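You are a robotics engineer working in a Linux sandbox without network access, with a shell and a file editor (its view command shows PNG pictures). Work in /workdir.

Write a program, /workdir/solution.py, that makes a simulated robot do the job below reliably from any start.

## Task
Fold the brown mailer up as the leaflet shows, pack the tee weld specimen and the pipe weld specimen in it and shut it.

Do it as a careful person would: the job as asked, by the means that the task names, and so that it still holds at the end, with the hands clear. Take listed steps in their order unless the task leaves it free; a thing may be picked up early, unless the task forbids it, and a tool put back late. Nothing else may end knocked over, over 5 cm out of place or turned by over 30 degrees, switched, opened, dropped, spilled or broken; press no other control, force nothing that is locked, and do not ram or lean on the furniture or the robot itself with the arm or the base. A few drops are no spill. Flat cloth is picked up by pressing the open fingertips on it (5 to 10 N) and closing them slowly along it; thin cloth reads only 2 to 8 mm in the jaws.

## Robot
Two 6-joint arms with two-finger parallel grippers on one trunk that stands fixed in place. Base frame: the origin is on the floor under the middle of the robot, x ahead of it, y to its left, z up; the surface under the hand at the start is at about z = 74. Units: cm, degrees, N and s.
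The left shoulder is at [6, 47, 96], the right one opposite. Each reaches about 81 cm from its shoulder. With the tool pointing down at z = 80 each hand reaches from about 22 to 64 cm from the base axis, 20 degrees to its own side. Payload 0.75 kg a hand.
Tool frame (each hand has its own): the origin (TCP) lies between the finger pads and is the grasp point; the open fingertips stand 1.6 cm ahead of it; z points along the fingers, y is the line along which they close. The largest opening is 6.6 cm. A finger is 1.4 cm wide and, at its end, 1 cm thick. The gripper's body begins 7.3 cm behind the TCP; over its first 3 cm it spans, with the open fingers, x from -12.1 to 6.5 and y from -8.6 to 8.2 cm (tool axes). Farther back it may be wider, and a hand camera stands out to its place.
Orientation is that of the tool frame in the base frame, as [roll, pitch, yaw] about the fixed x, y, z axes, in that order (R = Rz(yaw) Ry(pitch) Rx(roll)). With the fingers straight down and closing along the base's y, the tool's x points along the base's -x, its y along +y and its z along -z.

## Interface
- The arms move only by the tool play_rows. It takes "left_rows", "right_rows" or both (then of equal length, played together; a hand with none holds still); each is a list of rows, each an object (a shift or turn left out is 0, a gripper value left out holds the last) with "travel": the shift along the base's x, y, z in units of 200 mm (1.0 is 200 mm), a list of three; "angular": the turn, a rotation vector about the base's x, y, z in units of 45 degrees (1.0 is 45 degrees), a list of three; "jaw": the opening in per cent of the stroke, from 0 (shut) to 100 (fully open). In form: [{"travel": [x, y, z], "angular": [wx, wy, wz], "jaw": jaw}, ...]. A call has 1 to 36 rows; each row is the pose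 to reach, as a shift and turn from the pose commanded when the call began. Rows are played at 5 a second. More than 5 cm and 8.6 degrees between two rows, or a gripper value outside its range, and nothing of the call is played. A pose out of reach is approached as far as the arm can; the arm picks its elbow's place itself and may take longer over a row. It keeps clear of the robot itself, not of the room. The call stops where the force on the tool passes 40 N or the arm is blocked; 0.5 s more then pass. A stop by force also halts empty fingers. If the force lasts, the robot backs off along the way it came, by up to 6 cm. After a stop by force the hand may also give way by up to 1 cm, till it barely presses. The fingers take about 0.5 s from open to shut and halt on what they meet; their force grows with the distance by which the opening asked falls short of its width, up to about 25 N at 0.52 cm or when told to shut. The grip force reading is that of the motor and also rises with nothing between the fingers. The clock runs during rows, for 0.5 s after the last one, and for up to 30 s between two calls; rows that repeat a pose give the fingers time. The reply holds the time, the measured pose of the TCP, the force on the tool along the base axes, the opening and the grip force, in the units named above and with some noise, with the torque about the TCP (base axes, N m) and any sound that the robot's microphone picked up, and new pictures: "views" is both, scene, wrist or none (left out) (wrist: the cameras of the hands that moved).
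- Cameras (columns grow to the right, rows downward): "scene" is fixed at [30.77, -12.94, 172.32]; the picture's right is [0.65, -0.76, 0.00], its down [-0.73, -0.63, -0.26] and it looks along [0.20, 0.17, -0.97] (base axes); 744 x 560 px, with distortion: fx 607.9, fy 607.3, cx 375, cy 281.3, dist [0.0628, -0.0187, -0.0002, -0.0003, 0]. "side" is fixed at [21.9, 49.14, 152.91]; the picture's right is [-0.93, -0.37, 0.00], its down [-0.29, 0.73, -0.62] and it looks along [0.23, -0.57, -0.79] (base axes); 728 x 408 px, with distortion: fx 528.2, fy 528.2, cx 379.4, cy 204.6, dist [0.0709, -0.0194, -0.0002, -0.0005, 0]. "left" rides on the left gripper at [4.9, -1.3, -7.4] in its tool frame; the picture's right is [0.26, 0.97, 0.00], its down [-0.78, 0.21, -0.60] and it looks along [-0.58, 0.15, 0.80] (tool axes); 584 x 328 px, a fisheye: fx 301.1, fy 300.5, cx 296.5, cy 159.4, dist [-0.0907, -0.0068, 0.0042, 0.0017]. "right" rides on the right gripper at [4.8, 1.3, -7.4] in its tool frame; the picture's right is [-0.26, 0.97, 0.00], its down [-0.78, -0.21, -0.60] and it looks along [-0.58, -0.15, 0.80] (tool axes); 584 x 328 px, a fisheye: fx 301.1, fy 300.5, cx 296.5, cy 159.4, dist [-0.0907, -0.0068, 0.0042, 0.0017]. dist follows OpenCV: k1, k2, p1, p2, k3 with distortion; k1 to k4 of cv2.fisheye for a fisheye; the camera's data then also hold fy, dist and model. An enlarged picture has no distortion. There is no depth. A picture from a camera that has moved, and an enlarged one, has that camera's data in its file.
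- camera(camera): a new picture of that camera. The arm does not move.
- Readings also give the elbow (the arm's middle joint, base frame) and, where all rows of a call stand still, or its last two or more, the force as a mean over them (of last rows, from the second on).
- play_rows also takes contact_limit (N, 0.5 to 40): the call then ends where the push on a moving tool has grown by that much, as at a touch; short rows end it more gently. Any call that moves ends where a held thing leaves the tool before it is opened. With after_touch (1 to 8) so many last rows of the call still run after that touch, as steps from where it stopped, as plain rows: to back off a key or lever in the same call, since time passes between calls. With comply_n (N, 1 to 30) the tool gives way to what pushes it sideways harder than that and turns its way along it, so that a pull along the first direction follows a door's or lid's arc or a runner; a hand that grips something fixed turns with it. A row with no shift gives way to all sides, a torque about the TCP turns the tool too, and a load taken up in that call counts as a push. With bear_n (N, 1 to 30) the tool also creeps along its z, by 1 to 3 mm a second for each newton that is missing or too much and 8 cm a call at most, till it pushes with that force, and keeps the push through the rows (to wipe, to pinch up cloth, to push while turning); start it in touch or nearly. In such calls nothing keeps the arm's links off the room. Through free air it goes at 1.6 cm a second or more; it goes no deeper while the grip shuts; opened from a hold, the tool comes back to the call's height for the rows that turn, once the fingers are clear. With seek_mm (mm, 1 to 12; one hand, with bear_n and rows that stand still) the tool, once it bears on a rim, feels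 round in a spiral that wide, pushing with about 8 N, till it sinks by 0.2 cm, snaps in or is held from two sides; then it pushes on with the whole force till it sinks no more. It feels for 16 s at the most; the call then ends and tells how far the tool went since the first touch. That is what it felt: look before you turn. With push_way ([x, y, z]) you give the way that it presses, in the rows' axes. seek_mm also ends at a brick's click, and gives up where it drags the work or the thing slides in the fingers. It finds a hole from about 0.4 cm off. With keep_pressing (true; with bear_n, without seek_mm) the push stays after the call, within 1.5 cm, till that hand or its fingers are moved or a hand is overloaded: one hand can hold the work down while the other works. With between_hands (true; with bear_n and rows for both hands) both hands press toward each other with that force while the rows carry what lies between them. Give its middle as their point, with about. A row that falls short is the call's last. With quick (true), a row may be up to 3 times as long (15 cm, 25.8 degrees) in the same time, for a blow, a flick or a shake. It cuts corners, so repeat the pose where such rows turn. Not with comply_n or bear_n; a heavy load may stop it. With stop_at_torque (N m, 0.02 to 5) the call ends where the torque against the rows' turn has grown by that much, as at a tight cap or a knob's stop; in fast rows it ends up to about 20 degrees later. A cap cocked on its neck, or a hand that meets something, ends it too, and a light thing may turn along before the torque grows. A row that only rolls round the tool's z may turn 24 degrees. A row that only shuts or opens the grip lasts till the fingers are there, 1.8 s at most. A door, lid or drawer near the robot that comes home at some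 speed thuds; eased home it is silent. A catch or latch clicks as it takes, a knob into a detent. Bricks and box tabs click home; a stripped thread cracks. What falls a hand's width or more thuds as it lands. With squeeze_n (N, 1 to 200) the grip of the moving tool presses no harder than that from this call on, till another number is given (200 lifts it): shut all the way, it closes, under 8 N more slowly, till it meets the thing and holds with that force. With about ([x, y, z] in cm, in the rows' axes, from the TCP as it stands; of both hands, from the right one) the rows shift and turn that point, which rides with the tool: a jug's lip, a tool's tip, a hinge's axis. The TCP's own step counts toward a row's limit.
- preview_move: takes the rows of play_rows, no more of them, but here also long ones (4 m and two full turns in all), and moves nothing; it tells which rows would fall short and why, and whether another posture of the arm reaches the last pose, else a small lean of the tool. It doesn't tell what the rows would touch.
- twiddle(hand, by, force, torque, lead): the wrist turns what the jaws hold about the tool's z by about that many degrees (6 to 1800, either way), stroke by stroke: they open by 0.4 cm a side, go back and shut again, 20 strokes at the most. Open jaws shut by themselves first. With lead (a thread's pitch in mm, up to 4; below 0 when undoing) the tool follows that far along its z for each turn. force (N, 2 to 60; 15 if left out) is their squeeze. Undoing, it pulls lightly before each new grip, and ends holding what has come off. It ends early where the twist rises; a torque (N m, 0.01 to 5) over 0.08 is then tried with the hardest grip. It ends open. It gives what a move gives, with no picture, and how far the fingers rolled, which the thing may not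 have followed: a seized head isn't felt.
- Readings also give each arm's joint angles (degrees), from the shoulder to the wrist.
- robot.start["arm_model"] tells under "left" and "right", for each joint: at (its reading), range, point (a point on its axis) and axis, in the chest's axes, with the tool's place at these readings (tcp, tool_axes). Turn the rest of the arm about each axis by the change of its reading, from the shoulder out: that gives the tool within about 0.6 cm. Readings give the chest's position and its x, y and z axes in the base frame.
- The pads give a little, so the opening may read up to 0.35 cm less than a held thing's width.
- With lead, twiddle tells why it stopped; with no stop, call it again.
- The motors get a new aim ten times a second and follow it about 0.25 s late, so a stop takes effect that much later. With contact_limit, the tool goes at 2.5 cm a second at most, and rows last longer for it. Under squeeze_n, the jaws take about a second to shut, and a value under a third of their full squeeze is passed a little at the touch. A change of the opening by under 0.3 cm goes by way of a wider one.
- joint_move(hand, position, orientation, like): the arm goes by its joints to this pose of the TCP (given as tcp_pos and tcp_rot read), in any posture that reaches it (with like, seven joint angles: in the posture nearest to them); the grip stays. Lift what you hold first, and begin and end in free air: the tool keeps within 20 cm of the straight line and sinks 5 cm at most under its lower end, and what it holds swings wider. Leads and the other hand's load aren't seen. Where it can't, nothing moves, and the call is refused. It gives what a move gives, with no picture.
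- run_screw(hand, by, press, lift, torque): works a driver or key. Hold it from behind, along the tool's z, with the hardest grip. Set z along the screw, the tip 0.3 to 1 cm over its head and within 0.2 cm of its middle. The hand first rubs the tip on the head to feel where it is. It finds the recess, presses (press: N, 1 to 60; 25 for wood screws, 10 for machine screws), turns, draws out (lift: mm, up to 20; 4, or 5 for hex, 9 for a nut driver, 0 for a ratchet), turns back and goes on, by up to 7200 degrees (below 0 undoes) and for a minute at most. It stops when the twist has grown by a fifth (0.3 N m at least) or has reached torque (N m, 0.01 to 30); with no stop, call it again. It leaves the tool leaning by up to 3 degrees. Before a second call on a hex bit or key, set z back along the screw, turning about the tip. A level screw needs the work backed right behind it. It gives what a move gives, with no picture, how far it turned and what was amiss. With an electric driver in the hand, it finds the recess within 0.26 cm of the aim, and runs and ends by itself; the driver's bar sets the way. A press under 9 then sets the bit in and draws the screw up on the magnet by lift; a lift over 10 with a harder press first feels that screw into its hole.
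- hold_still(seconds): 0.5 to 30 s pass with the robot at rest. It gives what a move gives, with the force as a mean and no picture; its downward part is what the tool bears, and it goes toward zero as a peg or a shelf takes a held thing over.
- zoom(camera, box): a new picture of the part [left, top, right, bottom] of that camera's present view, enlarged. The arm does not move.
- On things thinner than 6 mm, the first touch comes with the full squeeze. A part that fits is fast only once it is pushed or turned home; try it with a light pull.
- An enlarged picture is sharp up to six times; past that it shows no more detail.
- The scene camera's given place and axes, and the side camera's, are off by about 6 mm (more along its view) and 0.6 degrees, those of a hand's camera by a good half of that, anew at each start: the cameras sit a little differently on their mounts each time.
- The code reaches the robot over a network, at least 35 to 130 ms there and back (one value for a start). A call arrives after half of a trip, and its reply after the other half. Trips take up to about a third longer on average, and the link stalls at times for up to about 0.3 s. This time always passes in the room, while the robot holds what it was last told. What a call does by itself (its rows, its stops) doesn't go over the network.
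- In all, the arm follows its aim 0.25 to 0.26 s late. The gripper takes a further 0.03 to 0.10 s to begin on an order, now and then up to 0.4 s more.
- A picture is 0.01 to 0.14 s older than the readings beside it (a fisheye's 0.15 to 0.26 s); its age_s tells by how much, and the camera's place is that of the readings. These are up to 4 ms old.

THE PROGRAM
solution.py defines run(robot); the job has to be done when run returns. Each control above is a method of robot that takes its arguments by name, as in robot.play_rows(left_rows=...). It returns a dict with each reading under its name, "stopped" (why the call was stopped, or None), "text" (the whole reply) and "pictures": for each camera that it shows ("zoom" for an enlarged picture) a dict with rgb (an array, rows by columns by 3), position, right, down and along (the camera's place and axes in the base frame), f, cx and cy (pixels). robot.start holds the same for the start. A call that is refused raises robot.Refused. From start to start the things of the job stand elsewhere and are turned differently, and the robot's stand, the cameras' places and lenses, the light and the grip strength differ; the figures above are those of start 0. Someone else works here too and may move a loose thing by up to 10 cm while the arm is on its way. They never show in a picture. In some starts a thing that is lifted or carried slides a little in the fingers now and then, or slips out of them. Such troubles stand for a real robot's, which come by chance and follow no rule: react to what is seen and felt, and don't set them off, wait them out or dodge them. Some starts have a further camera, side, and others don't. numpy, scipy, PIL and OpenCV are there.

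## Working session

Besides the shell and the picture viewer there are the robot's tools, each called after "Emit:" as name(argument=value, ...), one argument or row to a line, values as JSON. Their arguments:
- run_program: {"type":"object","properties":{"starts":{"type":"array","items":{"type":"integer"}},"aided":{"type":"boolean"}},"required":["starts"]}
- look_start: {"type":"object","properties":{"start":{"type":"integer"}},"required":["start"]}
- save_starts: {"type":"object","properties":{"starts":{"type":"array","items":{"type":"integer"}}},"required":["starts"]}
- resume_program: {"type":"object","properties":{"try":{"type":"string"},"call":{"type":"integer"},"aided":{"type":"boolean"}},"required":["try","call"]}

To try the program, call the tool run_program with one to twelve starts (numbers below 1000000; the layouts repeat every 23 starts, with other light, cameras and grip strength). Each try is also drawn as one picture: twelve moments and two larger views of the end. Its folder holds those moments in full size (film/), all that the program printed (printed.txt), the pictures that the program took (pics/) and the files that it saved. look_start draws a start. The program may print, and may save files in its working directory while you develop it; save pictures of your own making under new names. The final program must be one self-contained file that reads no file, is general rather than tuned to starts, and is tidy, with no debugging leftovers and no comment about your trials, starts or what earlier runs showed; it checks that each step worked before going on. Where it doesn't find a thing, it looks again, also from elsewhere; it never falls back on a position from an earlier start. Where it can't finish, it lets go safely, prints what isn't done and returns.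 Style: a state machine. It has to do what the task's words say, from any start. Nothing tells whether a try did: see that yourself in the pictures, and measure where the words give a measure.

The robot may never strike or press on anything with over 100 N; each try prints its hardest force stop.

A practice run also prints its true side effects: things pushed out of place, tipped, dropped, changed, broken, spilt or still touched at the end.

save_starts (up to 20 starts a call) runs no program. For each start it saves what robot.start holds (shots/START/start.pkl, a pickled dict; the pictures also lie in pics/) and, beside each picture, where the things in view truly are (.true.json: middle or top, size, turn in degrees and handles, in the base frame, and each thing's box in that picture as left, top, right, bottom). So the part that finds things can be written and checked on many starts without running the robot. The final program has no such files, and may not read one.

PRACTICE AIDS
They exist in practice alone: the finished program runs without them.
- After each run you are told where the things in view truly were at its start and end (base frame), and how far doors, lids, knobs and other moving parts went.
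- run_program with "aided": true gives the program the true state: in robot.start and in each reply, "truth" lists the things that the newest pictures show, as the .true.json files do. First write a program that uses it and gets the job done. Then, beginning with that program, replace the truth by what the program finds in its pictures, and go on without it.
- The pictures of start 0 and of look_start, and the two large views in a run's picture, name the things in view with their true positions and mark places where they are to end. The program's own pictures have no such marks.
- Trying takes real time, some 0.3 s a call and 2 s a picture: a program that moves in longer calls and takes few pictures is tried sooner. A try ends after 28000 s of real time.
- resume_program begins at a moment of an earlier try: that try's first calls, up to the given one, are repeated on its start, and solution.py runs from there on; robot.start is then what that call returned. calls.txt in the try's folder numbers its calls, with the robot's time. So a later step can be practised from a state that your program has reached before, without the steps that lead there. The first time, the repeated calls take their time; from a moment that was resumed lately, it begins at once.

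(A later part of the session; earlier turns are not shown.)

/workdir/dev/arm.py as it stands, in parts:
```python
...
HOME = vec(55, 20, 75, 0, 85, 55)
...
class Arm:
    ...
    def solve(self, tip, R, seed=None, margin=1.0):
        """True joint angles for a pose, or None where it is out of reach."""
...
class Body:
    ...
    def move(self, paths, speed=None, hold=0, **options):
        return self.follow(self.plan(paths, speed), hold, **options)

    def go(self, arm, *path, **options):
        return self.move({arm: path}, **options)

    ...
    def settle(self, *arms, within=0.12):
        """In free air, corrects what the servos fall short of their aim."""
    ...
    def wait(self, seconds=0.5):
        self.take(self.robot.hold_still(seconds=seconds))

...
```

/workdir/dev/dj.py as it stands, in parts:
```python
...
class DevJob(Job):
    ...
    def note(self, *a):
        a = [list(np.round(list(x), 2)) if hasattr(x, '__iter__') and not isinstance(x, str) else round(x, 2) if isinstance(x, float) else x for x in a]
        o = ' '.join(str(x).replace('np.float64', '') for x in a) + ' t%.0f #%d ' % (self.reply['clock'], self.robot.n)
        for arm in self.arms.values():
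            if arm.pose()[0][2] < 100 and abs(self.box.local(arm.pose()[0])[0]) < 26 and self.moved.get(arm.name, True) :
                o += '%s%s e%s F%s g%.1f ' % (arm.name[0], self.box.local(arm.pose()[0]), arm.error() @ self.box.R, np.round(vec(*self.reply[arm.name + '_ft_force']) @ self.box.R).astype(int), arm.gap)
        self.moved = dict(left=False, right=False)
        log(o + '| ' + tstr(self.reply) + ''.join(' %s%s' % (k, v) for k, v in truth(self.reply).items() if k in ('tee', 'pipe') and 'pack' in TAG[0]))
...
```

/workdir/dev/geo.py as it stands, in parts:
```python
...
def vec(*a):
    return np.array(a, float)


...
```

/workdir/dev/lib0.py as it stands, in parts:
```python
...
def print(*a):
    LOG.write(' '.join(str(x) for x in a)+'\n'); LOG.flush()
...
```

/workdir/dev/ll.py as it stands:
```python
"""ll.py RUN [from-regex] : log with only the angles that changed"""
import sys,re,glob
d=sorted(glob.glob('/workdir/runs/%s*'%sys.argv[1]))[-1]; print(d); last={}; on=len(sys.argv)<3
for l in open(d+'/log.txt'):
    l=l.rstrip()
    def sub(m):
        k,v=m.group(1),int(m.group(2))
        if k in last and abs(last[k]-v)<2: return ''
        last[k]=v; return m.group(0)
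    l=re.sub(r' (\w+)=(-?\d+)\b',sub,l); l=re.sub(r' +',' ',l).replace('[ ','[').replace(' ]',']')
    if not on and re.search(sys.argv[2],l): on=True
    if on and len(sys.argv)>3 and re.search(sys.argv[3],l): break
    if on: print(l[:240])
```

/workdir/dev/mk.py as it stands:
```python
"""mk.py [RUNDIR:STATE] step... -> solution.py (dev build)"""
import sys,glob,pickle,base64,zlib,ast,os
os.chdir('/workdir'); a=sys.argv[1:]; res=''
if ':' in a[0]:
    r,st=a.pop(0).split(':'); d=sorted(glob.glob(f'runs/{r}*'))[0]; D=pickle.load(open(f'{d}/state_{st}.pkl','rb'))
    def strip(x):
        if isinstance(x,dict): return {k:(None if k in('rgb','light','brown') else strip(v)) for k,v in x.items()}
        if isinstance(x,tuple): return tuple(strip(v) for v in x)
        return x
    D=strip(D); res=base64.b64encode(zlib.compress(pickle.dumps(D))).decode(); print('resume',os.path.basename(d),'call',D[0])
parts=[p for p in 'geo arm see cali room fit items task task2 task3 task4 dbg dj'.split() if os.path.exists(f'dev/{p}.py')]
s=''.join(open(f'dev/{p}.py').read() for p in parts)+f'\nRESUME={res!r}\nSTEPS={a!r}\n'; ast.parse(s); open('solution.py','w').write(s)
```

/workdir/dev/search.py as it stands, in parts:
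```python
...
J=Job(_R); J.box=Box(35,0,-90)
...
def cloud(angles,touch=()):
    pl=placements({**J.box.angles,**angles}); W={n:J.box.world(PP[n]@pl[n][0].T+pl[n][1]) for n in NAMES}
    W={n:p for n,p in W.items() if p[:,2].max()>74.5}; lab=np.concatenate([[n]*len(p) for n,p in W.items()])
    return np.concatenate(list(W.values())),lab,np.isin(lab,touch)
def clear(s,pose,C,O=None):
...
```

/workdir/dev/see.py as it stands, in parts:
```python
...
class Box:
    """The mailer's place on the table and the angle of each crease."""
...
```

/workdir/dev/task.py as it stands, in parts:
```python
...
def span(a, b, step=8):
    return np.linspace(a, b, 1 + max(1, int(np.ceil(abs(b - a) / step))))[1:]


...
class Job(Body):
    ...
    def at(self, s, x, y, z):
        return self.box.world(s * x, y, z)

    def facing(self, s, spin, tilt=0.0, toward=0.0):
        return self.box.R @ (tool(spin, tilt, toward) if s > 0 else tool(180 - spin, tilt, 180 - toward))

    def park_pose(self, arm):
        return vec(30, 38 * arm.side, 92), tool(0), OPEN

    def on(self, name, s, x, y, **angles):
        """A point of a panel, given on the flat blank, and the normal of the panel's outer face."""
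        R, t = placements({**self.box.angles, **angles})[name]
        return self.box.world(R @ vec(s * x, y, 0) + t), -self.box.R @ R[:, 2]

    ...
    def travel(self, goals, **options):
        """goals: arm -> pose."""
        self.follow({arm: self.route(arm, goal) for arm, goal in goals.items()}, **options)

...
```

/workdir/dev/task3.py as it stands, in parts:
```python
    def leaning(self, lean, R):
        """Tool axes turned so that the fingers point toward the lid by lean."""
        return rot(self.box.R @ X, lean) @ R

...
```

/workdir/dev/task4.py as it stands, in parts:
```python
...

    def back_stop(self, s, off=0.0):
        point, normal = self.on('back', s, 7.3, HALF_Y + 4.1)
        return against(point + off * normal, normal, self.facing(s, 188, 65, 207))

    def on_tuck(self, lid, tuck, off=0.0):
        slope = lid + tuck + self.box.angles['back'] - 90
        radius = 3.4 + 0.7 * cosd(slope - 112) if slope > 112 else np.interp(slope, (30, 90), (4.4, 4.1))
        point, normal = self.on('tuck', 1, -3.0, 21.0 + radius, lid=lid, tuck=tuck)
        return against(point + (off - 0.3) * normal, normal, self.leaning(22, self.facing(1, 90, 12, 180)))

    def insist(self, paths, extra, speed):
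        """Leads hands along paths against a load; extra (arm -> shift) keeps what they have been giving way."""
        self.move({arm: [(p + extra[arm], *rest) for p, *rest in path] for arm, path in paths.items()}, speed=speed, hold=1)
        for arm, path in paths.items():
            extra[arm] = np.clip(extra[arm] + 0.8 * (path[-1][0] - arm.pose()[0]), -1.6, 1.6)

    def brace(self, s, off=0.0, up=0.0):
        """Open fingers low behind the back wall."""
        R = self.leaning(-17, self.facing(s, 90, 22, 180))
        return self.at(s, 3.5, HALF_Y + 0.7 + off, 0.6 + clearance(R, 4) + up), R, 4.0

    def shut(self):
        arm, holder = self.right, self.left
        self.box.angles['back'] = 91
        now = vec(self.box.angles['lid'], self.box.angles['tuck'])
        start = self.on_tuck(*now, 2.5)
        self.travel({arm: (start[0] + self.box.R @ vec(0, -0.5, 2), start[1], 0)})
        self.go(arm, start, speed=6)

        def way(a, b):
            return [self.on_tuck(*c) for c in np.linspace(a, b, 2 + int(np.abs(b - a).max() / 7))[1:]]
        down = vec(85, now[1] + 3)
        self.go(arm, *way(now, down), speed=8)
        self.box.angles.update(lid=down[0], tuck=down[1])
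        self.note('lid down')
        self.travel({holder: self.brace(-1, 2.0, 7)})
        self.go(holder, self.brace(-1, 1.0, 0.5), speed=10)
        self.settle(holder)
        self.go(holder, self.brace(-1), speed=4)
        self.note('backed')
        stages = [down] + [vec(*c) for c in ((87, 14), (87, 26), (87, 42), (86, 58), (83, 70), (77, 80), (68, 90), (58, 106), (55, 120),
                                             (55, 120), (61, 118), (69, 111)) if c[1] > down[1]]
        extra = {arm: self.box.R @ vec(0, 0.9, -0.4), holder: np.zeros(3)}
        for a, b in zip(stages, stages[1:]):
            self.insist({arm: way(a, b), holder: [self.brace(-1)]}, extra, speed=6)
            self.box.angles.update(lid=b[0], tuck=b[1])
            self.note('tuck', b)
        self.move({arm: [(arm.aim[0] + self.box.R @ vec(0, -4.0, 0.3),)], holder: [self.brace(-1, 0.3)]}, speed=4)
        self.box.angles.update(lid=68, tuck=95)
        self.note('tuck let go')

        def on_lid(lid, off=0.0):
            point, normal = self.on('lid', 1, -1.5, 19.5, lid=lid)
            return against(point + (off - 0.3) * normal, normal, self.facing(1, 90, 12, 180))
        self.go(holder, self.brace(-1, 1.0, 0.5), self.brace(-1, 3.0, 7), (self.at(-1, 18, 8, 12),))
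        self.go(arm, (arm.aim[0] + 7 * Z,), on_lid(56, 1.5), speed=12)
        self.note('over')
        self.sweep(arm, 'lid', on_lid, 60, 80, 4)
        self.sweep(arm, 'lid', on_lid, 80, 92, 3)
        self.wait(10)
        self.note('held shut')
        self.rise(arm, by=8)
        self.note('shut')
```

View /workdir/w/a.png

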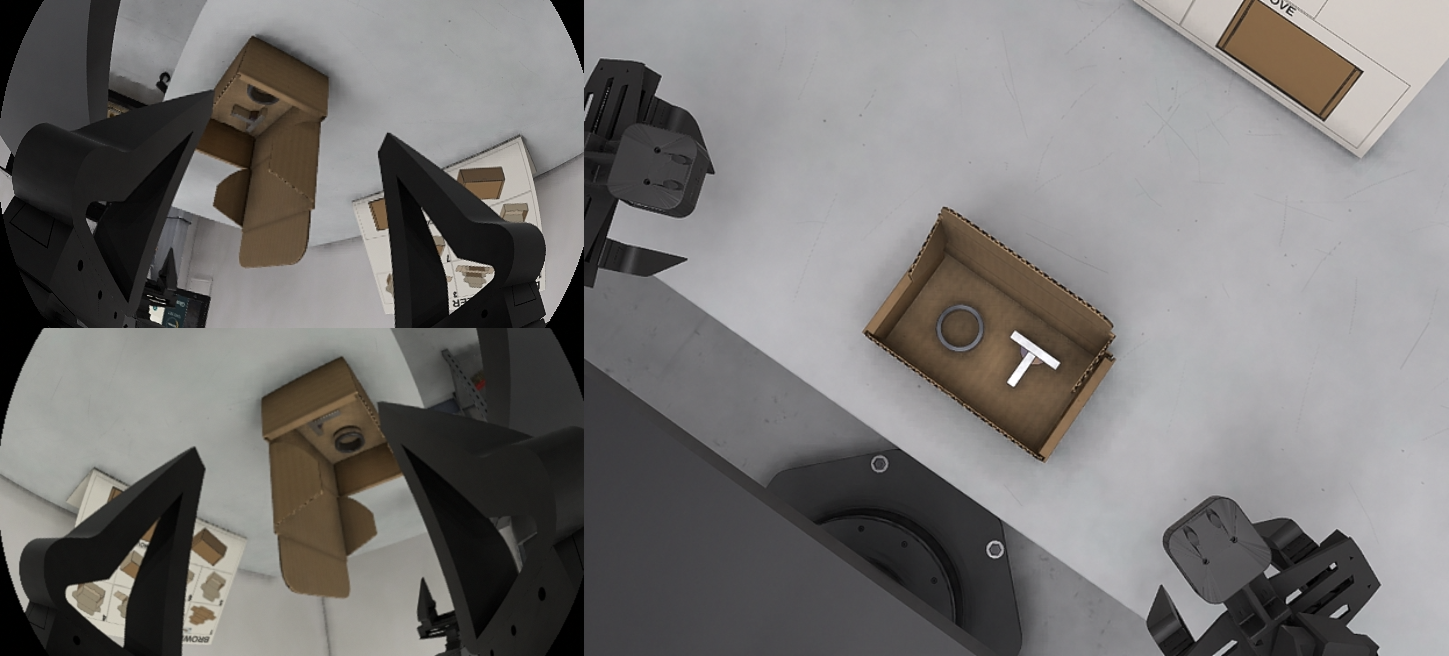

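```bash
cd /workdir; python3 - <<'E'
s=open('dev/task4.py').read()
new='''    def tuck_grip(self, lid, tuck, jaw=0.0, up=0.0):
        """Fingers astride the tuck flap, from its free end."""
        point = self.on('tuck', 1, 0.5, 22.7 + up, lid=lid, tuck=tuck)[0]
        slope = self.box.angles['back'] - 90 + lid + tuck
        return point, self.leaning(slope, self.facing(1, 180, 12, 180)), jaw

    def fold_tuck(self, most=84, dwell=6):
        arm, lid = self.right, self.box.angles['lid']
        self.travel({self.left: self.park_pose(self.left), arm: self.tuck_grip(lid, 0, 5, 5)})
        self.settle(arm)
        self.go(arm, self.tuck_grip(lid, 0, 5), self.tuck_grip(lid, 0, 0.8), speed=8)
        self.go(arm, self.tuck_grip(lid, 0), speed=2, hold=3)
        self.note('tuck held')
        self.box.angles['back'] += 2
        for a, b in ((0, 10), (10, 20), (20, 35), (35, 55), (55, most)):
            self.go(arm, *[self.tuck_grip(lid + np.interp(c, (0, 10, 60), (0, 5, 3)), c) for c in span(a, b, 5)], speed=8)
            self.box.angles['tuck'] = b
            self.note('tuck', b)
        self.wait(dwell)
        rest = 0.58 * most
        self.go(arm, *[self.tuck_grip(lid, c) for c in span(most, rest, 5)], speed=10)
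        self.note('eased')
        self.box.angles['tuck'] = rest
        self.go(arm, self.tuck_grip(lid, rest, 3), self.tuck_grip(lid, rest, 3, 6), speed=10)
        self.note('let go')

'''
s=s.replace("    def back_stop(self",new+"    def back_stop(self")
open('dev/task4.py','w').write(s)
E
python3 dev/mk.py 045:leave_lid_1 look fold_tuck look && python3 dev/mock.py 14; tail -20 w/mock/log.txt
```

```text
resume 045_start14 call 385
calls 407 pictures 6 time 37

fold_tuck: r.root/tuck -0.5#394(0.8); r.tip/tuck -0.6#394(0.8); 
LOOK #390 (36.5, -0.2, 74.1, -88.0, 0) front=89 back=87 lid=6 fearR=89 bearR=89 wingR=93 outerR=90 topR=83 innerR=96 fearL=89 bearL=89 wingL=92 outerL=90 topL=85 innerL=94
== done look call 390 t 5.800000000000001
tuck held t14 #394 r[ 0.5   4.84 17.69] e[ 0. -0. -0.] F[0 0 0] g0.0 | (36.5, -0.2, 74.1, -88.0, 0) 
tuck 10 t15 #395 r[ 0.5   2.93 17.46] e[0. 0. 0.] F[0 0 0] g0.0 | (36.5, -0.2, 74.1, -88.0, 0) 
tuck 20 t17 #396 r[ 0.5   2.74 17.35] e[0. 0. 0.] F[0 0 0] g0.0 | (36.5, -0.2, 74.1, -88.0, 0) 
tuck 35 t18 #397 r[ 0.5   2.5  17.11] e[ 0. -0.  0.] F[0 0 0] g0.0 | (36.5, -0.2, 74.1, -88.0, 0) 
tuck 55 t20 #398 r[ 0.5   2.3  16.67] e[ 0. -0. -0.] F[0 0 0] g0.0 | (36.5, -0.2, 74.1, -88.0, 0) 
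tuck 84 t23 #399 r[ 0.5   2.16 15.85] e[ 0. -0. -0.] F[0 0 0] g0.0 | (36.5, -0.2, 74.1, -88.0, 0) 
eased t32 #401 r[ 0.5   3.   16.98] e[ 0. -0. -0.] F[0 0 0] g0.0 | (36.5, -0.2, 74.1, -88.0, 0) 
let go t33 #402 r[ 0.5  -1.83 20.53] e[ 0. -0. -0.] F[0 0 0] g3.0 | (36.5, -0.2, 74.1, -88.0, 0) 
== done fold_tuck call 402 t 33.10000000000001
LOOK #407 (36.5, -0.2, 74.1, -88.0, 0) front=89 back=89 lid=6 tuck=49 fearR=89 bearR=89 wingR=93 outerR=90 topR=83 innerR=96 fearL=89 bearL=89 wingL=92 outerL=90 topL=85 innerL=94
== done look call 407 t 36.70000000000001
```

Emit:
resume_program(
  try="045_start14",
  call=385,
  aided=true,
)

```text
start 14: the program ran to its end; ended at 800 s after 5 calls; force stops 0; side effects: none; picture: runs/049_start14/film.png
truly, at the start (base frame, cm): brown mailer middle [36.5, -0.2, 74.1], turned -88.0 degrees; tee weld specimen middle [54.1, -17.2, 74.8], turned -37.0 degrees; brown mailer inside top [36.9, -0.1, 74.3], turned -88.0 degrees; pipe weld specimen middle [53.1, 17.1, 74.8], turned 166.0 degrees; brown mailer left outer wall middle [36.0, 12.1, 74.1], turned to -0.0 degrees (shut 90.0, open 0.0); brown mailer left wall top middle [35.9, 15.4, 74.1], turned to -0.0 degrees (shut 90.0, open 0.0); brown mailer left back ear middle [44.0, 11.4, 74.1], turned to 0.0 degrees (shut 90.0, open 0.0); brown mailer left inner wall middle [35.8, 18.6, 74.1], turned to -0.0 degrees (shut 90.0, open 0.0); brown mailer left front ear middle [28.1, 10.8, 74.1], turned to -0.0 degrees (shut 90.0, open 0.0); brown mailer left lid wing middle [52.2, 10.8, 74.1], turned to 0.0 degrees (shut 90.0, open 0.0); brown mailer back wall middle [44.6, 0.2, 74.1], turned to -0.0 degrees (shut 90.0, open 0.0); brown mailer front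 wall middle [28.5, -0.5, 74.1], turned to -0.0 degrees (shut 90.0, open 0.0); brown mailer right front ear middle [29.0, -11.7, 74.1], turned to -0.0 degrees (shut 90.0, open 0.0); brown mailer right wall top middle [37.1, -15.7, 74.1], turned to -0.0 degrees (shut 90.0, open 0.0); brown mailer right inner wall middle [37.3, -18.9, 74.1], turned to -0.0 degrees (shut 90.0, open 0.0); brown mailer lid middle [52.6, 0.5, 74.1], turned to -0.0 degrees (shut 90.0, open 0.0)
truly, at the end (base frame, cm): brown mailer middle [38.3, 0.6, 74.1], turned -91.0 degrees; tee weld specimen middle [38.9, -2.6, 75.1], turned 89.0 degrees; brown mailer inside top [38.7, 0.6, 74.3], turned -91.0 degrees; pipe weld specimen middle [38.5, 4.0, 75.1], turned -66.0 degrees; brown mailer right lid wing middle [41.5, -7.6, 85.1], turned to 92.3 degrees (shut 90.0, open 0.0); brown mailer left lid wing middle [41.8, 8.6, 85.1], turned to 94.9 degrees (shut 90.0, open 0.0); brown mailer right wall top middle [38.2, -8.4, 80.1], turned to 82.7 degrees (shut 90.0, open 0.0); brown mailer left wall top middle [38.5, 9.6, 80.1], turned to 89.3 degrees (shut 90.0, open 0.0); brown mailer right outer wall middle [38.2, -8.7, 77.1], turned to 89.5 degrees (shut 90.0, open 0.0); brown mailer left front ear middle [35.5, 9.7, 77.0], turned to 89.4 degrees (shut 90.0, open 0.0); brown mailer left outer wall middle [38.5, 10.0, 77.1], turned to 89.5 degrees (shut 90.0, open 0.0); brown mailer right inner wall middle [38.2, -8.0, 77.3], turned to 96.6 degrees (shut 90.0, open 0.0); brown mailer left inner wall middle [38.5, 9.2, 77.2], turned to 90.0 degrees (shut 90.0, open 0.0); brown mailer left back ear middle [41.5, 9.6, 77.0], turned to 89.4 degrees (shut 90.0, open 0.0); brown mailer tuck flap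 middle [43.9, 0.5, 92.6], turned to 0.4 degrees (shut 90.0, open 0.0); brown mailer lid middle [43.8, 0.5, 85.0], turned to 1.1 degrees (shut 90.0, open 0.0)
truly, parts that move: brown mailer left outer wall turns from 90 (shut) to 0 (open) degrees: -0 at the start, -0 to 89.5 on the way, 89.5 at the end; brown mailer left wall top turns from 90 (shut) to 0 (open) degrees: -0 at the start, -0 to 89.3 on the way, 89.3 at the end; brown mailer left back ear turns from 90 (shut) to 0 (open) degrees: 0 at the start, 0 to 89.4 on the way, 89.4 at the end; brown mailer left inner wall turns from 90 (shut) to 0 (open) degrees: -0 at the start, -0 to 90 on the way, 90 at the end; brown mailer left front ear turns from 90 (shut) to 0 (open) degrees: -0 at the start, -0 to 89.4 on the way, 89.4 at the end; brown mailer left lid wing turns from 90 (shut) to 0 (open) degrees: 0 at the start, 0 to 94.9 on the way, 94.9 at the end; brown mailer back wall turns from 90 (shut) to 0 (open) degrees: -0 at the start, -0 to 88 on the way, 88 at the end; brown mailer front wall turns from 90 (shut) to 0 (open) degrees: -0 at the start, -0 to 88.9 on the way, 88.9 at the end
```

```bash
cd /workdir; python3 dev/ll.py 049 | tail -40
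```

```text
/workdir/runs/049_start14
LOOK #390 (38.3, 0.6, 74.1, -91.0, 0) front=89 back=87 fearR=89 bearR=89 wingR=92 outerR=90 topR=83 innerR=97 fearL=89 bearL=89 wingL=95 outerL=90 topL=89 innerL=90
== done look call 390 t 799.4
Traceback (most recent call last):
 File "solution.py", line 1520, in run
 eval('job.' + step + ('' if '(' in step else '()')); job.save(step.replace('(', '_').replace(')', '').replace(',', '_'))
 ~~~~^^^^^^^^^^^^^^^^^^^^^^^^^^^^^^^^^^^^^^^^^^^^^^^
 File "<string>", line 1, in <module>
 File "solution.py", line 1322, in fold_tuck
 self.travel({self.left: self.park_pose(self.left), arm: self.tuck_grip(lid, 0, 5, 5)})
 ~~~~~~~~~~~^^^^^^^^^^^^^^^^^^^^^^^^^^^^^^^^^^^^^^^^^^^^^^^^^^^^^^^^^^^^^^^^^^^^^^^^^^^
 File "solution.py", line 842, in travel
 self.follow({arm: self.route(arm, goal) for arm, goal in goals.items()}, **options)
 ~~~~~~~~~~^^^^^^^^^^^
 File "solution.py", line 837, in route
 raise Trouble('the %s hand cannot reach %s' % (arm.name, np.round(goal[0], 1)))
<run_path>.Trouble: the right hand cannot reach [44.9 -0.6 96.7]
```

```bash
cd /workdir; cat > w/s1.py <<'E'
exec(open('/workdir/dev/search.py').read())
ang=dict(front=89,back=88,lid=2,fearR=89,bearR=89,wingR=92,outerR=90,topR=86,innerR=94,fearL=89,bearL=89,wingL=92,outerL=90,topL=86,innerL=94)
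for bx in (38.5,41):
  J.box=Box(bx,0,-90); J.box.angles.update(ang)
  for spin in (180,0):
    for tilt,x in ((12,0.5),(25,0.5),(35,1),(45,1),(45,2.5),(55,3)):
        def g(tuck,jaw=0,up=0):
            point=J.on('tuck',1,x,22.7,lid=2,tuck=tuck)[0]
            R=J.leaning(tuck,J.facing(1,spin,tilt,180))
            return point-up*R[:,2],R,jaw
        o=''
        for tuck,jaw,up in ((0,5,6),(0,0,0),(30,0,0),(60,0,0),(90,0,0),(105,0,0),(50,3,6)):
            p=g(tuck,jaw,up); q=J.right.solve(*p[:2],HOME,3); c=clear(1,p,cloud(dict(tuck=tuck),('tuck',)))
            o+=' | %s %.1f%s'%('--' if q is None else '%d,%d,%d,%d'%tuple(q[2:]),c[0],c[1] if c[0]<1 and 'tuck' not in c[1] else '')
        print(bx,spin,tilt,x,o)
E
python3 w/s1.py
```

```text
38.5 180 12 0.5  | 26,8,95,-41 5.5 | 37,8,84,-42 1.0 | 74,-23,48,-23 1.0 | 92,-81,44,27 1.0 | 95,-115,70,54 1.0 | 91,-125,84,58 -0.4rai/front | 93,-59,46,10 5.0
38.5 180 25 0.5  | 58,19,71,-50 4.9 | 59,19,64,-51 1.0 | 86,-13,29,-33 1.0 | 102,-103,31,47 1.0 | 105,-133,65,65 1.0 | 101,-141,81,65 -0.3rai/front | 107,-74,26,22 4.5
38.5 180 35 1  | 73,31,59,-62 4.4 | 71,31,53,-62 1.0 | 94,10,17,-58 1.0 | 108,-136,25,75 1.0 | 111,-150,63,75 1.0 | 108,-155,79,70 -0.5rai/innerR | 115,-112,13,56 4.4
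38.5 180 45 1  | 84,46,52,-78 4.0 | 80,48,47,-78 1.0 | 99,66,14,-116 1.0 | 112,-171,26,106 1.0 | 114,-167,61,84 0.4roo/wingR | 111,-170,77,75 -0.8rai/innerR | -- 4.0
38.5 180 45 2.5  | 86,47,52,-80 4.5 | 82,49,47,-80 1.0 | 102,71,15,-121 1.0 | -- 1.0 | 117,-169,63,85 0.2roo/wingR | -- -1.0rai/topR | 123,169,16,128 3.5
38.5 180 55 3  | 95,65,51,-99 3.9 | 90,68,46,-99 1.0 | 106,101,26,-154 1.0 | 116,158,36,128 1.0 | -- 0.1roo/wingR | 115,171,76,80 -1.0roo/wingR | 125,141,31,150 2.7
38.5 0 12 0.5  | 26,8,95,138 5.5 | 37,8,84,137 1.0 | 74,-23,48,156 1.0 | 92,-81,44,-152 1.0 | 95,-115,70,-125 1.0 | 91,-125,84,-121 -0.4rai/front | 93,-59,45,-169 5.0
38.5 0 25 0.5  | 58,19,71,129 4.9 | 59,19,64,128 1.0 | 86,-13,29,146 1.0 | 102,-104,31,-132 1.0 | 105,-133,64,-113 1.0 | 101,-141,81,-114 -0.3rai/front | 107,-74,26,-157 4.5
38.5 0 35 1  | 73,31,59,116 4.4 | 71,32,53,117 1.0 | 94,10,17,121 1.0 | 108,-136,25,-104 1.0 | 111,-150,63,-104 1.0 | 108,-155,79,-109 -0.5rai/innerR | 115,-112,13,-123 4.4
38.5 0 45 1  | 84,47,52,101 4.0 | 80,48,47,101 1.0 | 99,67,14,63 1.0 | -- 1.0 | 114,-167,61,-95 0.4roo/wingR | 111,-170,77,-104 -0.8rai/innerR | -- 4.0
38.5 0 45 2.5  | 86,47,52,99 4.5 | 83,49,47,98 1.0 | 102,72,15,57 1.0 | -- 1.0 | 117,-169,63,-94 0.2roo/wingR | -- -1.0rai/topR | 123,169,17,-50 3.5
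38.5 0 55 3  | 95,65,51,80 3.9 | 90,68,46,79 1.0 | 106,101,26,25 1.0 | 116,158,36,-51 1.0 | -- 0.1roo/wingR | 115,171,76,-99 -1.0roo/wingR | 125,141,31,-29 2.7
41 180 12 0.5  | -- 5.5 | -- 1.0 | 69,-21,49,-27 1.0 | 89,-80,42,24 1.0 | 92,-117,67,54 1.0 | 88,-127,82,57 -0.4rai/front | 91,-58,44,6 5.0
41 180 25 0.5  | 49,19,75,-51 4.9 | 50,19,69,-51 1.0 | 82,-10,31,-38 1.0 | 99,-104,28,45 1.0 | 102,-136,62,66 1.0 | 98,-144,78,65 -0.3rai/front | 104,-72,24,18 4.5
41 180 35 1  | 66,31,62,-62 4.4 | 64,31,57,-62 1.0 | 90,14,19,-63 1.0 | 105,-139,22,76 1.0 | 108,-153,60,76 1.0 | 104,-158,76,71 -0.5rai/innerR | 112,-113,10,56 4.4
41 180 45 1  | 77,45,55,-77 4.0 | 73,46,50,-77 1.0 | 94,62,17,-112 1.0 | -- 1.0 | 110,-171,59,85 0.4roo/wingR | -- -0.8rai/innerR | 116,163,14,134 4.0
41 180 45 2.5  | 80,46,55,-79 4.5 | 76,47,50,-79 1.0 | 97,66,17,-117 1.0 | -- 1.0 | -- 0.2roo/wingR | -- -1.0rai/topR | 119,158,16,137 3.5
41 180 55 3  | 89,63,53,-97 3.9 | 83,65,48,-97 1.0 | 101,95,27,-149 1.0 | 112,153,35,132 1.0 | 114,168,61,95 0.1roo/wingR | 111,168,74,82 -1.0roo/wingR | 121,135,31,155 2.7
41 0 12 0.5  | -- 5.5 | -- 1.0 | 69,-21,49,152 1.0 | 89,-80,42,-155 1.0 | 92,-117,67,-125 1.0 | 88,-127,82,-122 -0.4rai/front | -- 5.0
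41 0 25 0.5  | 49,19,75,128 4.9 | 50,19,69,128 1.0 | 82,-10,31,141 1.0 | 99,-104,28,-134 1.0 | 102,-136,62,-113 1.0 | 98,-144,78,-114 -0.3rai/front | 104,-72,24,-161 4.5
41 0 35 1  | 66,31,62,116 4.4 | 64,31,57,117 1.0 | 90,14,19,115 1.0 | 105,-139,22,-103 1.0 | 108,-153,60,-103 1.0 | 104,-158,76,-108 -0.5rai/innerR | 112,-114,10,-123 4.4
41 0 45 1  | 77,46,55,102 4.0 | 73,46,50,102 1.0 | 94,62,17,66 1.0 | -- 1.0 | 110,-171,59,-94 0.4roo/wingR | -- -0.8rai/innerR | 116,162,15,-44 4.0
41 0 45 2.5  | 80,46,55,100 4.5 | 76,48,50,100 1.0 | 97,66,17,61 1.0 | -- 1.0 | -- 0.2roo/wingR | -- -1.0rai/topR | 119,158,16,-41 3.5
41 0 55 3  | 89,63,53,82 3.9 | 83,66,48,82 1.0 | 101,95,27,30 1.0 | 112,153,35,-46 1.0 | 114,168,61,-84 0.1roo/wingR | 111,168,74,-97 -1.0roo/wingR | 121,135,31,-24 2.7
```

```bash
cd /workdir; python3 - <<'E'
s=open('dev/task4.py').read()
s=s.replace('''        point = self.on('tuck', 1, 0.5, 22.7 + up, lid=lid, tuck=tuck)[0]
        slope = self.box.angles['back'] - 90 + lid + tuck
        return point, self.leaning(slope, self.facing(1, 180, 12, 180)), jaw
''','''        point = self.on('tuck', 1, 0.0, 22.7, lid=lid, tuck=tuck)[0]
        R = self.leaning(self.box.angles['back'] - 90 + lid + tuck, self.facing(1, 180, 23, 180))
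        return point - up * R[:, 2], R, jaw
''').replace("self.tuck_grip(lid, 0, 5, 5)","self.tuck_grip(lid, 0, 5, 6)")
open('dev/task4.py','w').write(s)
E
python3 dev/mk.py 049:look fold_tuck look && python3 dev/mock.py 14; tail -3 w/mock/log.txt
```

```text
resume 049_start14 call 390
calls 407 pictures 3 time 30

fold_tuck: r.tip/tuck -0.6#394(0.8); r.root/tuck -0.6#394(1.0); 
== done fold_tuck call 402 t 26.5
LOOK #407 (36.5, -0.2, 74.1, -88.0, 0) front=89 back=89 tuck=49 fearR=89 bearR=89 wingR=92 outerR=90 topR=83 innerR=97 fearL=89 bearL=89 wingL=95 outerL=90 topL=89 innerL=90
== done look call 407 t 30.099999999999998
```

Emit:
resume_program(
  try="049_start14",
  call=390,
  aided=true,
)

```text
start 14: the program ran to its end; ended at 839 s after 20 calls; force stops 0; side effects: none; picture: runs/050_start14/film.png
truly, at the start (base frame, cm): brown mailer middle [36.5, -0.2, 74.1], turned -88.0 degrees; tee weld specimen middle [54.1, -17.2, 74.8], turned -37.0 degrees; brown mailer inside top [36.9, -0.1, 74.3], turned -88.0 degrees; pipe weld specimen middle [53.1, 17.1, 74.8], turned 166.0 degrees; brown mailer left outer wall middle [36.0, 12.1, 74.1], turned to -0.0 degrees (shut 90.0, open 0.0); brown mailer left wall top middle [35.9, 15.4, 74.1], turned to -0.0 degrees (shut 90.0, open 0.0); brown mailer left back ear middle [44.0, 11.4, 74.1], turned to 0.0 degrees (shut 90.0, open 0.0); brown mailer left inner wall middle [35.8, 18.6, 74.1], turned to -0.0 degrees (shut 90.0, open 0.0); brown mailer left front ear middle [28.1, 10.8, 74.1], turned to -0.0 degrees (shut 90.0, open 0.0); brown mailer left lid wing middle [52.2, 10.8, 74.1], turned to 0.0 degrees (shut 90.0, open 0.0); brown mailer back wall middle [44.6,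 0.2, 74.1], turned to -0.0 degrees (shut 90.0, open 0.0); brown mailer front wall middle [28.5, -0.5, 74.1], turned to -0.0 degrees (shut 90.0, open 0.0); brown mailer right front ear middle [29.0, -11.7, 74.1], turned to -0.0 degrees (shut 90.0, open 0.0); brown mailer right wall top middle [37.1, -15.7, 74.1], turned to -0.0 degrees (shut 90.0, open 0.0); brown mailer right inner wall middle [37.3, -18.9, 74.1], turned to -0.0 degrees (shut 90.0, open 0.0); brown mailer lid middle [52.6, 0.5, 74.1], turned to -0.0 degrees (shut 90.0, open 0.0)
truly, at the end (base frame, cm): brown mailer middle [38.8, 0.4, 74.1], turned -91.0 degrees; tee weld specimen middle [39.3, -2.9, 75.1], turned 89.0 degrees; brown mailer inside top [39.2, 0.4, 74.3], turned -91.0 degrees; pipe weld specimen middle [38.8, 3.7, 75.1], turned -66.0 degrees; brown mailer right lid wing middle [41.6, -7.8, 85.0], turned to 92.3 degrees (shut 90.0, open 0.0); brown mailer left lid wing middle [41.8, 8.4, 85.0], turned to 94.9 degrees (shut 90.0, open 0.0); brown mailer right wall top middle [38.7, -8.7, 80.1], turned to 82.7 degrees (shut 90.0, open 0.0); brown mailer left wall top middle [38.8, 9.4, 80.1], turned to 89.3 degrees (shut 90.0, open 0.0); brown mailer left front ear middle [35.9, 9.4, 77.0], turned to 89.4 degrees (shut 90.0, open 0.0); brown mailer right outer wall middle [38.7, -9.0, 77.1], turned to 89.6 degrees (shut 90.0, open 0.0); brown mailer left outer wall middle [38.8, 9.7, 77.1], turned to 89.5 degrees (shut 90.0, open 0.0); brown mailer right inner wall middle [38.7, -8.3, 77.3], turned to 96.6 degrees (shut 90.0, open 0.0); brown mailer left inner wall middle [38.8, 9.0, 77.2], turned to 90.0 degrees (shut 90.0, open 0.0); brown mailer left back ear middle [41.8, 9.4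, 77.0], turned to 89.4 degrees (shut 90.0, open 0.0); brown mailer tuck flap middle [41.9, 0.3, 91.9], turned to 42.9 degrees (shut 90.0, open 0.0); brown mailer lid middle [43.8, 0.3, 85.0], turned to 1.5 degrees (shut 90.0, open 0.0)
truly, parts that move: brown mailer left outer wall turns from 90 (shut) to 0 (open) degrees: -0 at the start, -0 to 89.5 on the way, 89.5 at the end; brown mailer left wall top turns from 90 (shut) to 0 (open) degrees: -0 at the start, -0 to 89.3 on the way, 89.3 at the end; brown mailer left back ear turns from 90 (shut) to 0 (open) degrees: 0 at the start, 0 to 89.4 on the way, 89.4 at the end; brown mailer left inner wall turns from 90 (shut) to 0 (open) degrees: -0 at the start, -0 to 90 on the way, 90 at the end; brown mailer left front ear turns from 90 (shut) to 0 (open) degrees: -0 at the start, -0 to 89.4 on the way, 89.4 at the end; brown mailer left lid wing turns from 90 (shut) to 0 (open) degrees: 0 at the start, 0 to 94.9 on the way, 94.9 at the end; brown mailer back wall turns from 90 (shut) to 0 (open) degrees: -0 at the start, -0 to 89.8 on the way, 89.8 at the end; brown mailer front wall turns from 90 (shut) to 0 (open) degrees: -0 at the start, -0 to 88.9 on the way, 88.8 at the end
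```

```bash
cd /workdir; python3 dev/ll.py "" | tail -40
```

```text
/workdir/runs/050_start14
tuck held t812 #397 r[0.1 5.84 17.47] e[0.1 0.01 -0.22] F[1 -1 4] g0.2 | (38.3, 0.6, 74.1, -91.0, 0) back=88 bearR=89 wingR=92 outerR=90 topR=83 innerR=97 bearL=89 wingL=95 topL=89 innerL=90
tuck 10 t814 #398 r[0.1 3.85 17.5] e[0.1 -0.06 -0.11] F[-16 12 0] g0.2 | (38.3, 0.7, 74.2, -91.0, 1) front=89 lid=7 tuck=9
tuck 20 t815 #399 r[0.11 3.42 17.38] e[0.11 -0.3 -0.14] F[-15 10 -2] g0.2 | (38.6, 0.8, 74.3, -91.0, 1) lid=10 tuck=15
tuck 35 t817 #400 r[-0. 2.98 17.13] e[-0. -0.48 -0.18] F[-14 7 -3] g0.2 | (38.7, 0.9, 74.3, -91.0, 1) tuck=28
tuck 55 t819 #401 r[0.08 2.64 16.63] e[0.08 -0.58 -0.25] F[-3 1 4] g0.2 | (38.8, 0.9, 74.2, -90.0, 1) tuck=46
tuck 84 t822 #402 r[0.25 2.65 15.75] e[0.25 -0.36 -0.33] F[9 -3 5] g0.2 | (39.1, 0.5, 74.1, -91.0, 0) back=90 tuck=75 fearR=89
eased t832 #404 r[0.34 3.7 16.89] e[0.34 -0.25 -0.24] F[-1 1 0] g0.2 | (38.8, 0.4, 74.1, -91.0, 0) lid=4 tuck=44
let go t834 #405 r[2.47 -0.61 20.6] e[0.13 -0.4 -0.16] F[-13 5 -4] g3.0 | (38.8, 0.4, 74.1, -91.0, 0)
== done fold_tuck call 405 t 833.7
LOOK #410 (38.8, 0.4, 74.1, -91.0, 0) fearL=89 outerL=90
== done look call 410 t 838.2
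```

```bash
cd /workdir; python3 - <<'E'
s=open('dev/task4.py').read()
a=s.index("    def shut(self):"); b=s.index("        def on_lid(lid, off=0.0):")
s=s[:a]+'''    def shut(self):
        arm, holder = self.right, self.left
        now = vec(self.box.angles['lid'], self.box.angles['tuck'])
        start, stop = self.on_tuck(*now, 2.0), self.back_stop(-1, 1.0)
        self.travel({holder: (stop[0] + self.box.R @ vec(-7, 0, 1), stop[1], 0), arm: (start[0] + 2.5 * Z, start[1], 0)})
        self.move({holder: [stop], arm: [start]}, speed=8)
        self.settle(holder, arm)
        self.box.angles['back'] = 90
        self.go(holder, self.back_stop(-1, -0.2), speed=4)
        self.note('backed')

        def way(a, b):
            return [self.on_tuck(*c) for c in np.linspace(a, b, 2 + int(np.abs(b - a).max() / 7))[1:]]
        stages = [now] + [vec(*c) for c in ((8, 55), (15, 70), (24, 85), (35, 98), (45, 108), (52, 116), (55, 120), (61, 118), (69, 111))]
        extra = {arm: np.zeros(3), holder: np.zeros(3)}
        self.go(arm, self.on_tuck(*now), speed=4)
        for a, b in zip(stages, stages[1:]):
            self.insist({arm: way(a, b), holder: [self.back_stop(-1, -0.2)]}, extra, speed=6)
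            self.box.angles.update(lid=b[0], tuck=b[1])
            self.note('tuck', b)
        self.move({arm: [(arm.aim[0] + self.box.R @ vec(0, -4.0, 0.3),)], holder: [self.back_stop(-1, 0.3)]}, speed=4)
        self.box.angles.update(lid=68, tuck=95)
        self.note('tuck let go')

    def press_lid(self):
        arm, holder = self.right, self.left

'''+s[b:]
s=s.replace("self.go(holder, self.brace(-1, 1.0, 0.5), self.brace(-1, 3.0, 7), (self.at(-1, 18, 8, 12),))","self.go(holder, self.back_stop(-1, 1.0), (self.at(-1, 18, 8, 8),))")
s=s.replace("self.on('tuck', 1, -3.0, 21.0 + radius","self.on('tuck', 1, -5.5, 21.0 + radius")
open('dev/task4.py','w').write(s)
E
python3 dev/mk.py 050:look shut press_lid look && python3 dev/mock.py 14; tail -22 w/mock/log.txt | cut -c1-150
```

```text
resume 050_start14 call 410
calls 436 pictures 3 time 41

shut: l.q2lim/ 4.9#412(1.0); l.tip/back -0.0#414(1.0); r.tip/tuck -0.4#418(0.8); r.tip/front -0.3#424(0.7); 
press_lid: l.q2lim/ 4.9#426(0.2); r.tip/lid -0.0#429(1.0); 
backed t6 #414 l[-7.3   6.07  4.25] e[-0. -0.  0.] F[0 0 0] g0.0 r[-5.5   3.76 20.91] e[ 0. -0. -0.] F[0 0 0] g0.0 | (36.5, -0.2, 74.1, -88.0, 0) 
tuck [(8.0), (55.0)] t8 #416 l[-7.3   6.07  4.25] e[-0. -0.  0.] F[0 0 0] g0.0 r[-5.5   0.21 18.29] e[ 0. -0. -0.] F[0 0 0] g0.0 | (36.5, -0.2, 74.1, 
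tuck [(15.0), (70.0)] t10 #417 l[-7.3   6.07  4.25] e[-0. -0.  0.] F[0 0 0] g0.0 r[-5.5  -1.52 16.38] e[ 0. -0. -0.] F[0 0 0] g0.0 | (36.5, -0.2, 74.1
tuck [(24.0), (85.0)] t11 #418 l[-7.3   6.07  4.25] e[-0. -0.  0.] F[0 0 0] g0.0 r[-5.5  -2.82 13.9 ] e[ 0. -0. -0.] F[0 0 0] g0.0 | (36.5, -0.2, 74.1
tuck [(35.0), (98.0)] t12 #419 l[-7.3   6.07  4.25] e[-0. -0.  0.] F[0 0 0] g0.0 r[-5.5  -3.74 11.66] e[ 0. -0. -0.] F[0 0 0] g0.0 | (36.5, -0.2, 74.1
tuck [(45.0), (108.0)] t13 #420 l[-7.3   6.07  4.25] e[-0. -0.  0.] F[0 0 0] g0.0 r[-5.5 -4.1  9.8] e[ 0. -0. -0.] F[0 0 0] g0.0 | (36.5, -0.2, 74.1, 
tuck [(52.0), (116.0)] t15 #421 l[-7.3   6.07  4.25] e[-0. -0.  0.] F[0 0 0] g0.0 r[-5.49 -4.04  8.59] e[ 0.01 -0.   -0.  ] F[0 0 0] g0.0 | (36.5, -0.
tuck [(55.0), (120.0)] t15 #422 l[-7.3   6.07  4.25] e[-0. -0.  0.] F[0 0 0] g0.0 r[-5.5  -3.91  8.11] e[ 0. -0. -0.] F[0 0 0] g0.0 | (36.5, -0.2, 74.
tuck [(61.0), (118.0)] t16 #423 l[-7.3   6.07  4.25] e[-0. -0.  0.] F[0 0 0] g0.0 r[-5.5  -4.21  7.22] e[ 0. -0. -0.] F[0 0 0] g0.0 | (36.5, -0.2, 74.
tuck [(69.0), (111.0)] t17 #424 l[-7.3   6.07  4.25] e[-0. -0.  0.] F[0 0 0] g0.0 r[-5.5  -4.73  5.96] e[ 0. -0.  0.] F[0 0 0] g0.0 | (36.5, -0.2, 74.
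tuck let go t19 #425 l[-7.3   6.57  4.25] e[-0. -0. -0.] F[0 0 0] g0.0 r[-5.5  -8.74  6.26] e[ 0. -0. -0.] F[0 0 0] g0.0 | (36.5, -0.2, 74.1, -88.0, 0
== done shut call 425 t 19.1
over t22 #427 l[-18.   8.   8.] e[-0. -0. -0.] F[0 0 0] g0.0 r[-1.5  -0.8  12.37] e[ 0. -0.  0.] F[0 0 0] g0.0 | (36.5, -0.2, 74.1, -88.0, 0) 
lid 80 t25 #428 r[-1.5  -3.16  7.69] e[ 0. -0.  0.] F[0 0 0] g0.0 | (36.5, -0.2, 74.1, -88.0, 0) 
lid 92 t26 #429 r[-1.5  -3.32  5.84] e[ 0. -0.  0.] F[0 0 0] g0.0 | (36.5, -0.2, 74.1, -88.0, 0) 
held shut t36 #430 | (36.5, -0.2, 74.1, -88.0, 0) 
shut t37 #431 r[-1.5  -3.32 13.84] e[ 0. -0. -0.] F[0 0 0] g0.0 | (36.5, -0.2, 74.1, -88.0, 0) 
== done press_lid call 431 t 37.400000000000006
LOOK #436 (36.5, -0.2, 74.1, -88.0, 0) front=89 back=90 lid=92 tuck=95 fearR=89 bearR=89 wingR=92 outerR=90 topR=83 innerR=97 fearL=89 bearL=89 wingL=
== done look call 436 t 41.00000000000001
```

Emit:
resume_program(
  try="050_start14",
  call=410,
  aided=true,
)

```text
start 14: the program ran to its end; ended at 886 s after 27 calls; force stops 0; side effects: none; picture: runs/051_start14/film.png
truly, at the start (base frame, cm): brown mailer middle [36.5, -0.2, 74.1], turned -88.0 degrees; tee weld specimen middle [54.1, -17.2, 74.8], turned -37.0 degrees; brown mailer inside top [36.9, -0.1, 74.3], turned -88.0 degrees; pipe weld specimen middle [53.1, 17.1, 74.8], turned 166.0 degrees; brown mailer left outer wall middle [36.0, 12.1, 74.1], turned to -0.0 degrees (shut 90.0, open 0.0); brown mailer left wall top middle [35.9, 15.4, 74.1], turned to -0.0 degrees (shut 90.0, open 0.0); brown mailer left back ear middle [44.0, 11.4, 74.1], turned to 0.0 degrees (shut 90.0, open 0.0); brown mailer left inner wall middle [35.8, 18.6, 74.1], turned to -0.0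 degrees (shut 90.0, open 0.0); brown mailer left front ear middle [28.1, 10.8, 74.1], turned to -0.0 degrees (shut 90.0, open 0.0); brown mailer left lid wing middle [52.2, 10.8, 74.1], turned to 0.0 degrees (shut 90.0, open 0.0); brown mailer back wall middle [44.6, 0.2, 74.1], turned to -0.0 degrees (shut 90.0, open 0.0); brown mailer front wall middle [28.5, -0.5, 74.1], turned to -0.0 degrees (shut 90.0, open 0.0); brown mailer right front ear middle [29.0, -11.7, 74.1], turned to -0.0 degrees (shut 90.0, open 0.0); brown mailer right wall top middle [37.1, -15.7, 74.1], turned to -0.0 degrees (shut 90.0, open 0.0); brown mailer right inner wall middle [37.3, -18.9, 74.1], turned to -0.0 degrees (shut 90.0, open 0.0); brown mailer lid middle [52.6, 0.5, 74.1], turned to -0.0 degrees (shut 90.0, open 0.0)
truly, at the end (base frame, cm): brown mailer middle [42.9, -1.2, 74.1], turned -93.0 degrees; tee weld specimen middle [43.2, -4.4, 75.1], turned 86.0 degrees; brown mailer inside top [43.3, -1.2, 74.3], turned -93.0 degrees; pipe weld specimen middle [43.0, 2.3, 75.1], turned -69.0 degrees; brown mailer right lid wing middle [43.2, -9.4, 83.4], turned to 92.2 degrees (shut 90.0, open 0.0); brown mailer right wall top middle [42.4, -10.2, 80.1], turned to 82.6 degrees (shut 90.0, open 0.0); brown mailer left lid wing middle [44.0, 6.8, 83.4], turned to 94.8 degrees (shut 90.0, open 0.0); brown mailer right front ear middle [39.3, -10.1, 77.1], turned to 89.4 degrees (shut 90.0, open 0.0); brown mailer right outer wall middle [42.4, -10.6, 77.1], turned to 89.6 degrees (shut 90.0, open 0.0); brown mailer left wall top middle [43.4, 7.8, 80.1], turned to 89.2 degrees (shut 90.0, open 0.0); brown mailer tuck flap middle [40.5, -1.1, 88.7], turned to 63.0 degrees (shut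 90.0, open 0.0); brown mailer right inner wall middle [42.4, -9.9, 77.3], turned to 96.6 degrees (shut 90.0, open 0.0); brown mailer left front ear middle [40.2, 7.9, 77.1], turned to 89.4 degrees (shut 90.0, open 0.0); brown mailer left outer wall middle [43.4, 8.1, 77.1], turned to 89.5 degrees (shut 90.0, open 0.0); brown mailer left inner wall middle [43.3, 7.4, 77.2], turned to 90.1 degrees (shut 90.0, open 0.0); brown mailer lid middle [45.5, -1.4, 84.4], turned to 27.6 degrees (shut 90.0, open 0.0)
truly, parts that move: brown mailer left outer wall turns from 90 (shut) to 0 (open) degrees: -0 at the start, -0 to 89.5 on the way, 89.5 at the end; brown mailer left wall top turns from 90 (shut) to 0 (open) degrees: -0 at the start, -0 to 89.3 on the way, 89.2 at the end; brown mailer left back ear turns from 90 (shut) to 0 (open) degrees: 0 at the start, 0 to 0 on the way, 0 at the end; brown mailer left inner wall turns from 90 (shut) to 0 (open) degrees: -0 at the start, -0 to 90.1 on the way, 90.1 at the end; brown mailer left front ear turns from 90 (shut) to 0 (open) degrees: -0 at the start, -0 to 89.4 on the way, 89.4 at the end; brown mailer left lid wing turns from 90 (shut) to 0 (open) degrees: 0 at the start, 0 to 94.9 on the way, 94.8 at the end; brown mailer back wall turns from 90 (shut) to 0 (open) degrees: -0 at the start, -0 to 91.3 on the way, 91.3 at the end; brown mailer front wall turns from 90 (shut) to 0 (open) degrees: -0 at the start, -0 to 88.9 on the way, 84.8 at the end
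```

```bash
cd /workdir; python3 dev/ll.py "" | tail -40
```

```text
/workdir/runs/051_start14
backed t846 #415 l[-7.34 6.14 4.34] e[-0.04 0.07 0.09] F[8 18 -9] g0.0 r[-5.55 3.76 21.02] e[-0.05 -0.01 0.11] F[-24 13 3] g0.0 | (38.8, 0.4, 74.1, -91.0, 0) front=89 back=90 tuck=43 wingR=92 topR=83 innerR=97 fearL=89 wingL=95 outerL=90 to
tuck [(8.0), (55.0)] t849 #417 l[-7.33 6.15 4.38] e[-0.03 0.08 0.13] F[6 15 -9] g0.0 r[-5.31 0.63 18.7] e[0.19 0.42 0.4] F[-23 12 2] g0.0 | (38.8, 0.4, 74.1, -91.0, 0) lid=8 tuck=48
tuck [(15.0), (70.0)] t851 #418 l[-7.31 6.19 4.38] e[-0.04 0.18 0.23] F[3 9 -5] g0.0 r[-5.43 -1.25 16.73] e[0.22 0.6 0.67] F[-18 9 2] g0.0 | (38.7, 0.5, 74.1, -91.0, 0) lid=12 tuck=67
tuck [(24.0), (85.0)] t852 #419 l[-7.32 6.16 4.34] e[-0.05 0.25 0.3] F[3 10 -5] g0.0 r[-5.68 -3.07 13.86] e[0.03 0.3 0.56] F[-2 1 6] g0.0 | (38.6, 0.7, 74.1, -92.0, 0) lid=24 tuck=84
tuck [(35.0), (98.0)] t854 #420 l[-7.32 6.14 4.31] e[-0.07 0.3 0.34] F[5 14 -6] g0.0 r[-5.77 -4.34 11.52] e[-0.2 -0.25 0.43] F[4 -2 6] g0.0 | (38.6, 0.7, 74.1, -92.0, 0) lid=37 tuck=92
tuck [(45.0), (108.0)] t855 #421 l[-7.33 6.19 4.32] e[-0.1 0.41 0.4] F[4 15 -7] g0.0 r[-5.83 -4.62 9.9] e[-0.48 -0.65 0.55] F[-2 0 8] g0.0 | (38.6, 0.8, 74.1, -93.0, 0) lid=45 tuck=102
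tuck [(52.0), (116.0)] t856 #422 l[-7.35 6.17 4.33] e[-0.14 0.49 0.47] F[7 18 -8] g0.0 r[-5.82 -4.72 8.61] e[-0.74 -1.24 0.55] F[-2 -2 7] g0.0 | (38.6, 0.8, 74.1, -93.0, 0) lid=52 tuck=109
tuck [(55.0), (120.0)] t857 #423 l[-7.35 6.17 4.33] e[-0.18 0.56 0.53] F[6 17 -7] g0.0 r[-5.84 -4.5 8.09] e[-1.02 -1.69 0.52] F[-3 -3 7] g0.0 | (38.6, 0.8, 74.1, -93.0, 0) lid=54 tuck=115
tuck [(61.0), (118.0)] t858 #424 l[-7.36 6.19 4.33] e[-0.23 0.66 0.6] F[4 14 -5] g0.0 r[-5.59 -4.22 7.11] e[-1.04 -1.58 0.42] F[-4 -2 6] g0.0 | (38.8, 0.7, 74.1, -92.0, 0) lid=49 tuck=120
tuck [(69.0), (111.0)] t859 #425 l[-7.37 6.16 4.32] e[-0.29 0.72 0.65] F[6 17 -6] g0.0 r[-4.94 -3.72 5.95] e[-0.46 -0.56 0.43] F[-4 -1 5] g0.0 | (39.2, 0.5, 74.1, -88.0, 0) lid=40 tuck=113
tuck let go t861 #426 l[-7.26 6.52 4.24] e[0.04 -0.05 -0.01] F[-5 -15 6] g0.0 r[-4.51 -7.07 6.01] e[-0.03 0.09 0.19] F[-18 6 -5] g0.0 | (39.1, 0.4, 74.1, -88.0, 0) front=85 lid=27 tuck=63
== done shut call 426 t 861.2
over t865 #428 l[-18.16 8.12 8.03] e[-0.16 0.12 0.03] F[3 13 -8] g0.0 r[-1.37 -0.68 12.57] e[0.13 0.12 0.2] F[15 -11 -1] g0.0 | (42.9, -1.2, 74.1, -93.0, 0) lid=22 tuck=67
lid 80 t867 #429 r[-1.58 -3.06 8.08] e[-0.08 0.1 0.39] F[-3 1 5] g0.0 | (42.9, -1.2, 74.1, -93.0, 0) lid=42 tuck=76
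lid 92 t869 #430 r[-1.59 -3.26 6.28] e[-0.09 0.05 0.44] F[-2 1 6] g0.0 | (42.9, -1.2, 74.1, -93.0, 0) lid=50 tuck=85
held shut t879 #431 | (42.9, -1.2, 74.1, -93.0, 0)
shut t881 #432 r[-1.53 -3.43 13.93] e[-0.03 -0.12 0.09] F[0 0 -6] g0.0 | (42.9, -1.2, 74.1, -93.0, 0) lid=28 tuck=63
== done press_lid call 432 t 880.9
LOOK #437 (42.9, -1.2, 74.1, -93.0, 0) fearR=89 bearR=89 outerR=90 bearL=89
== done look call 437 t 885.2
```

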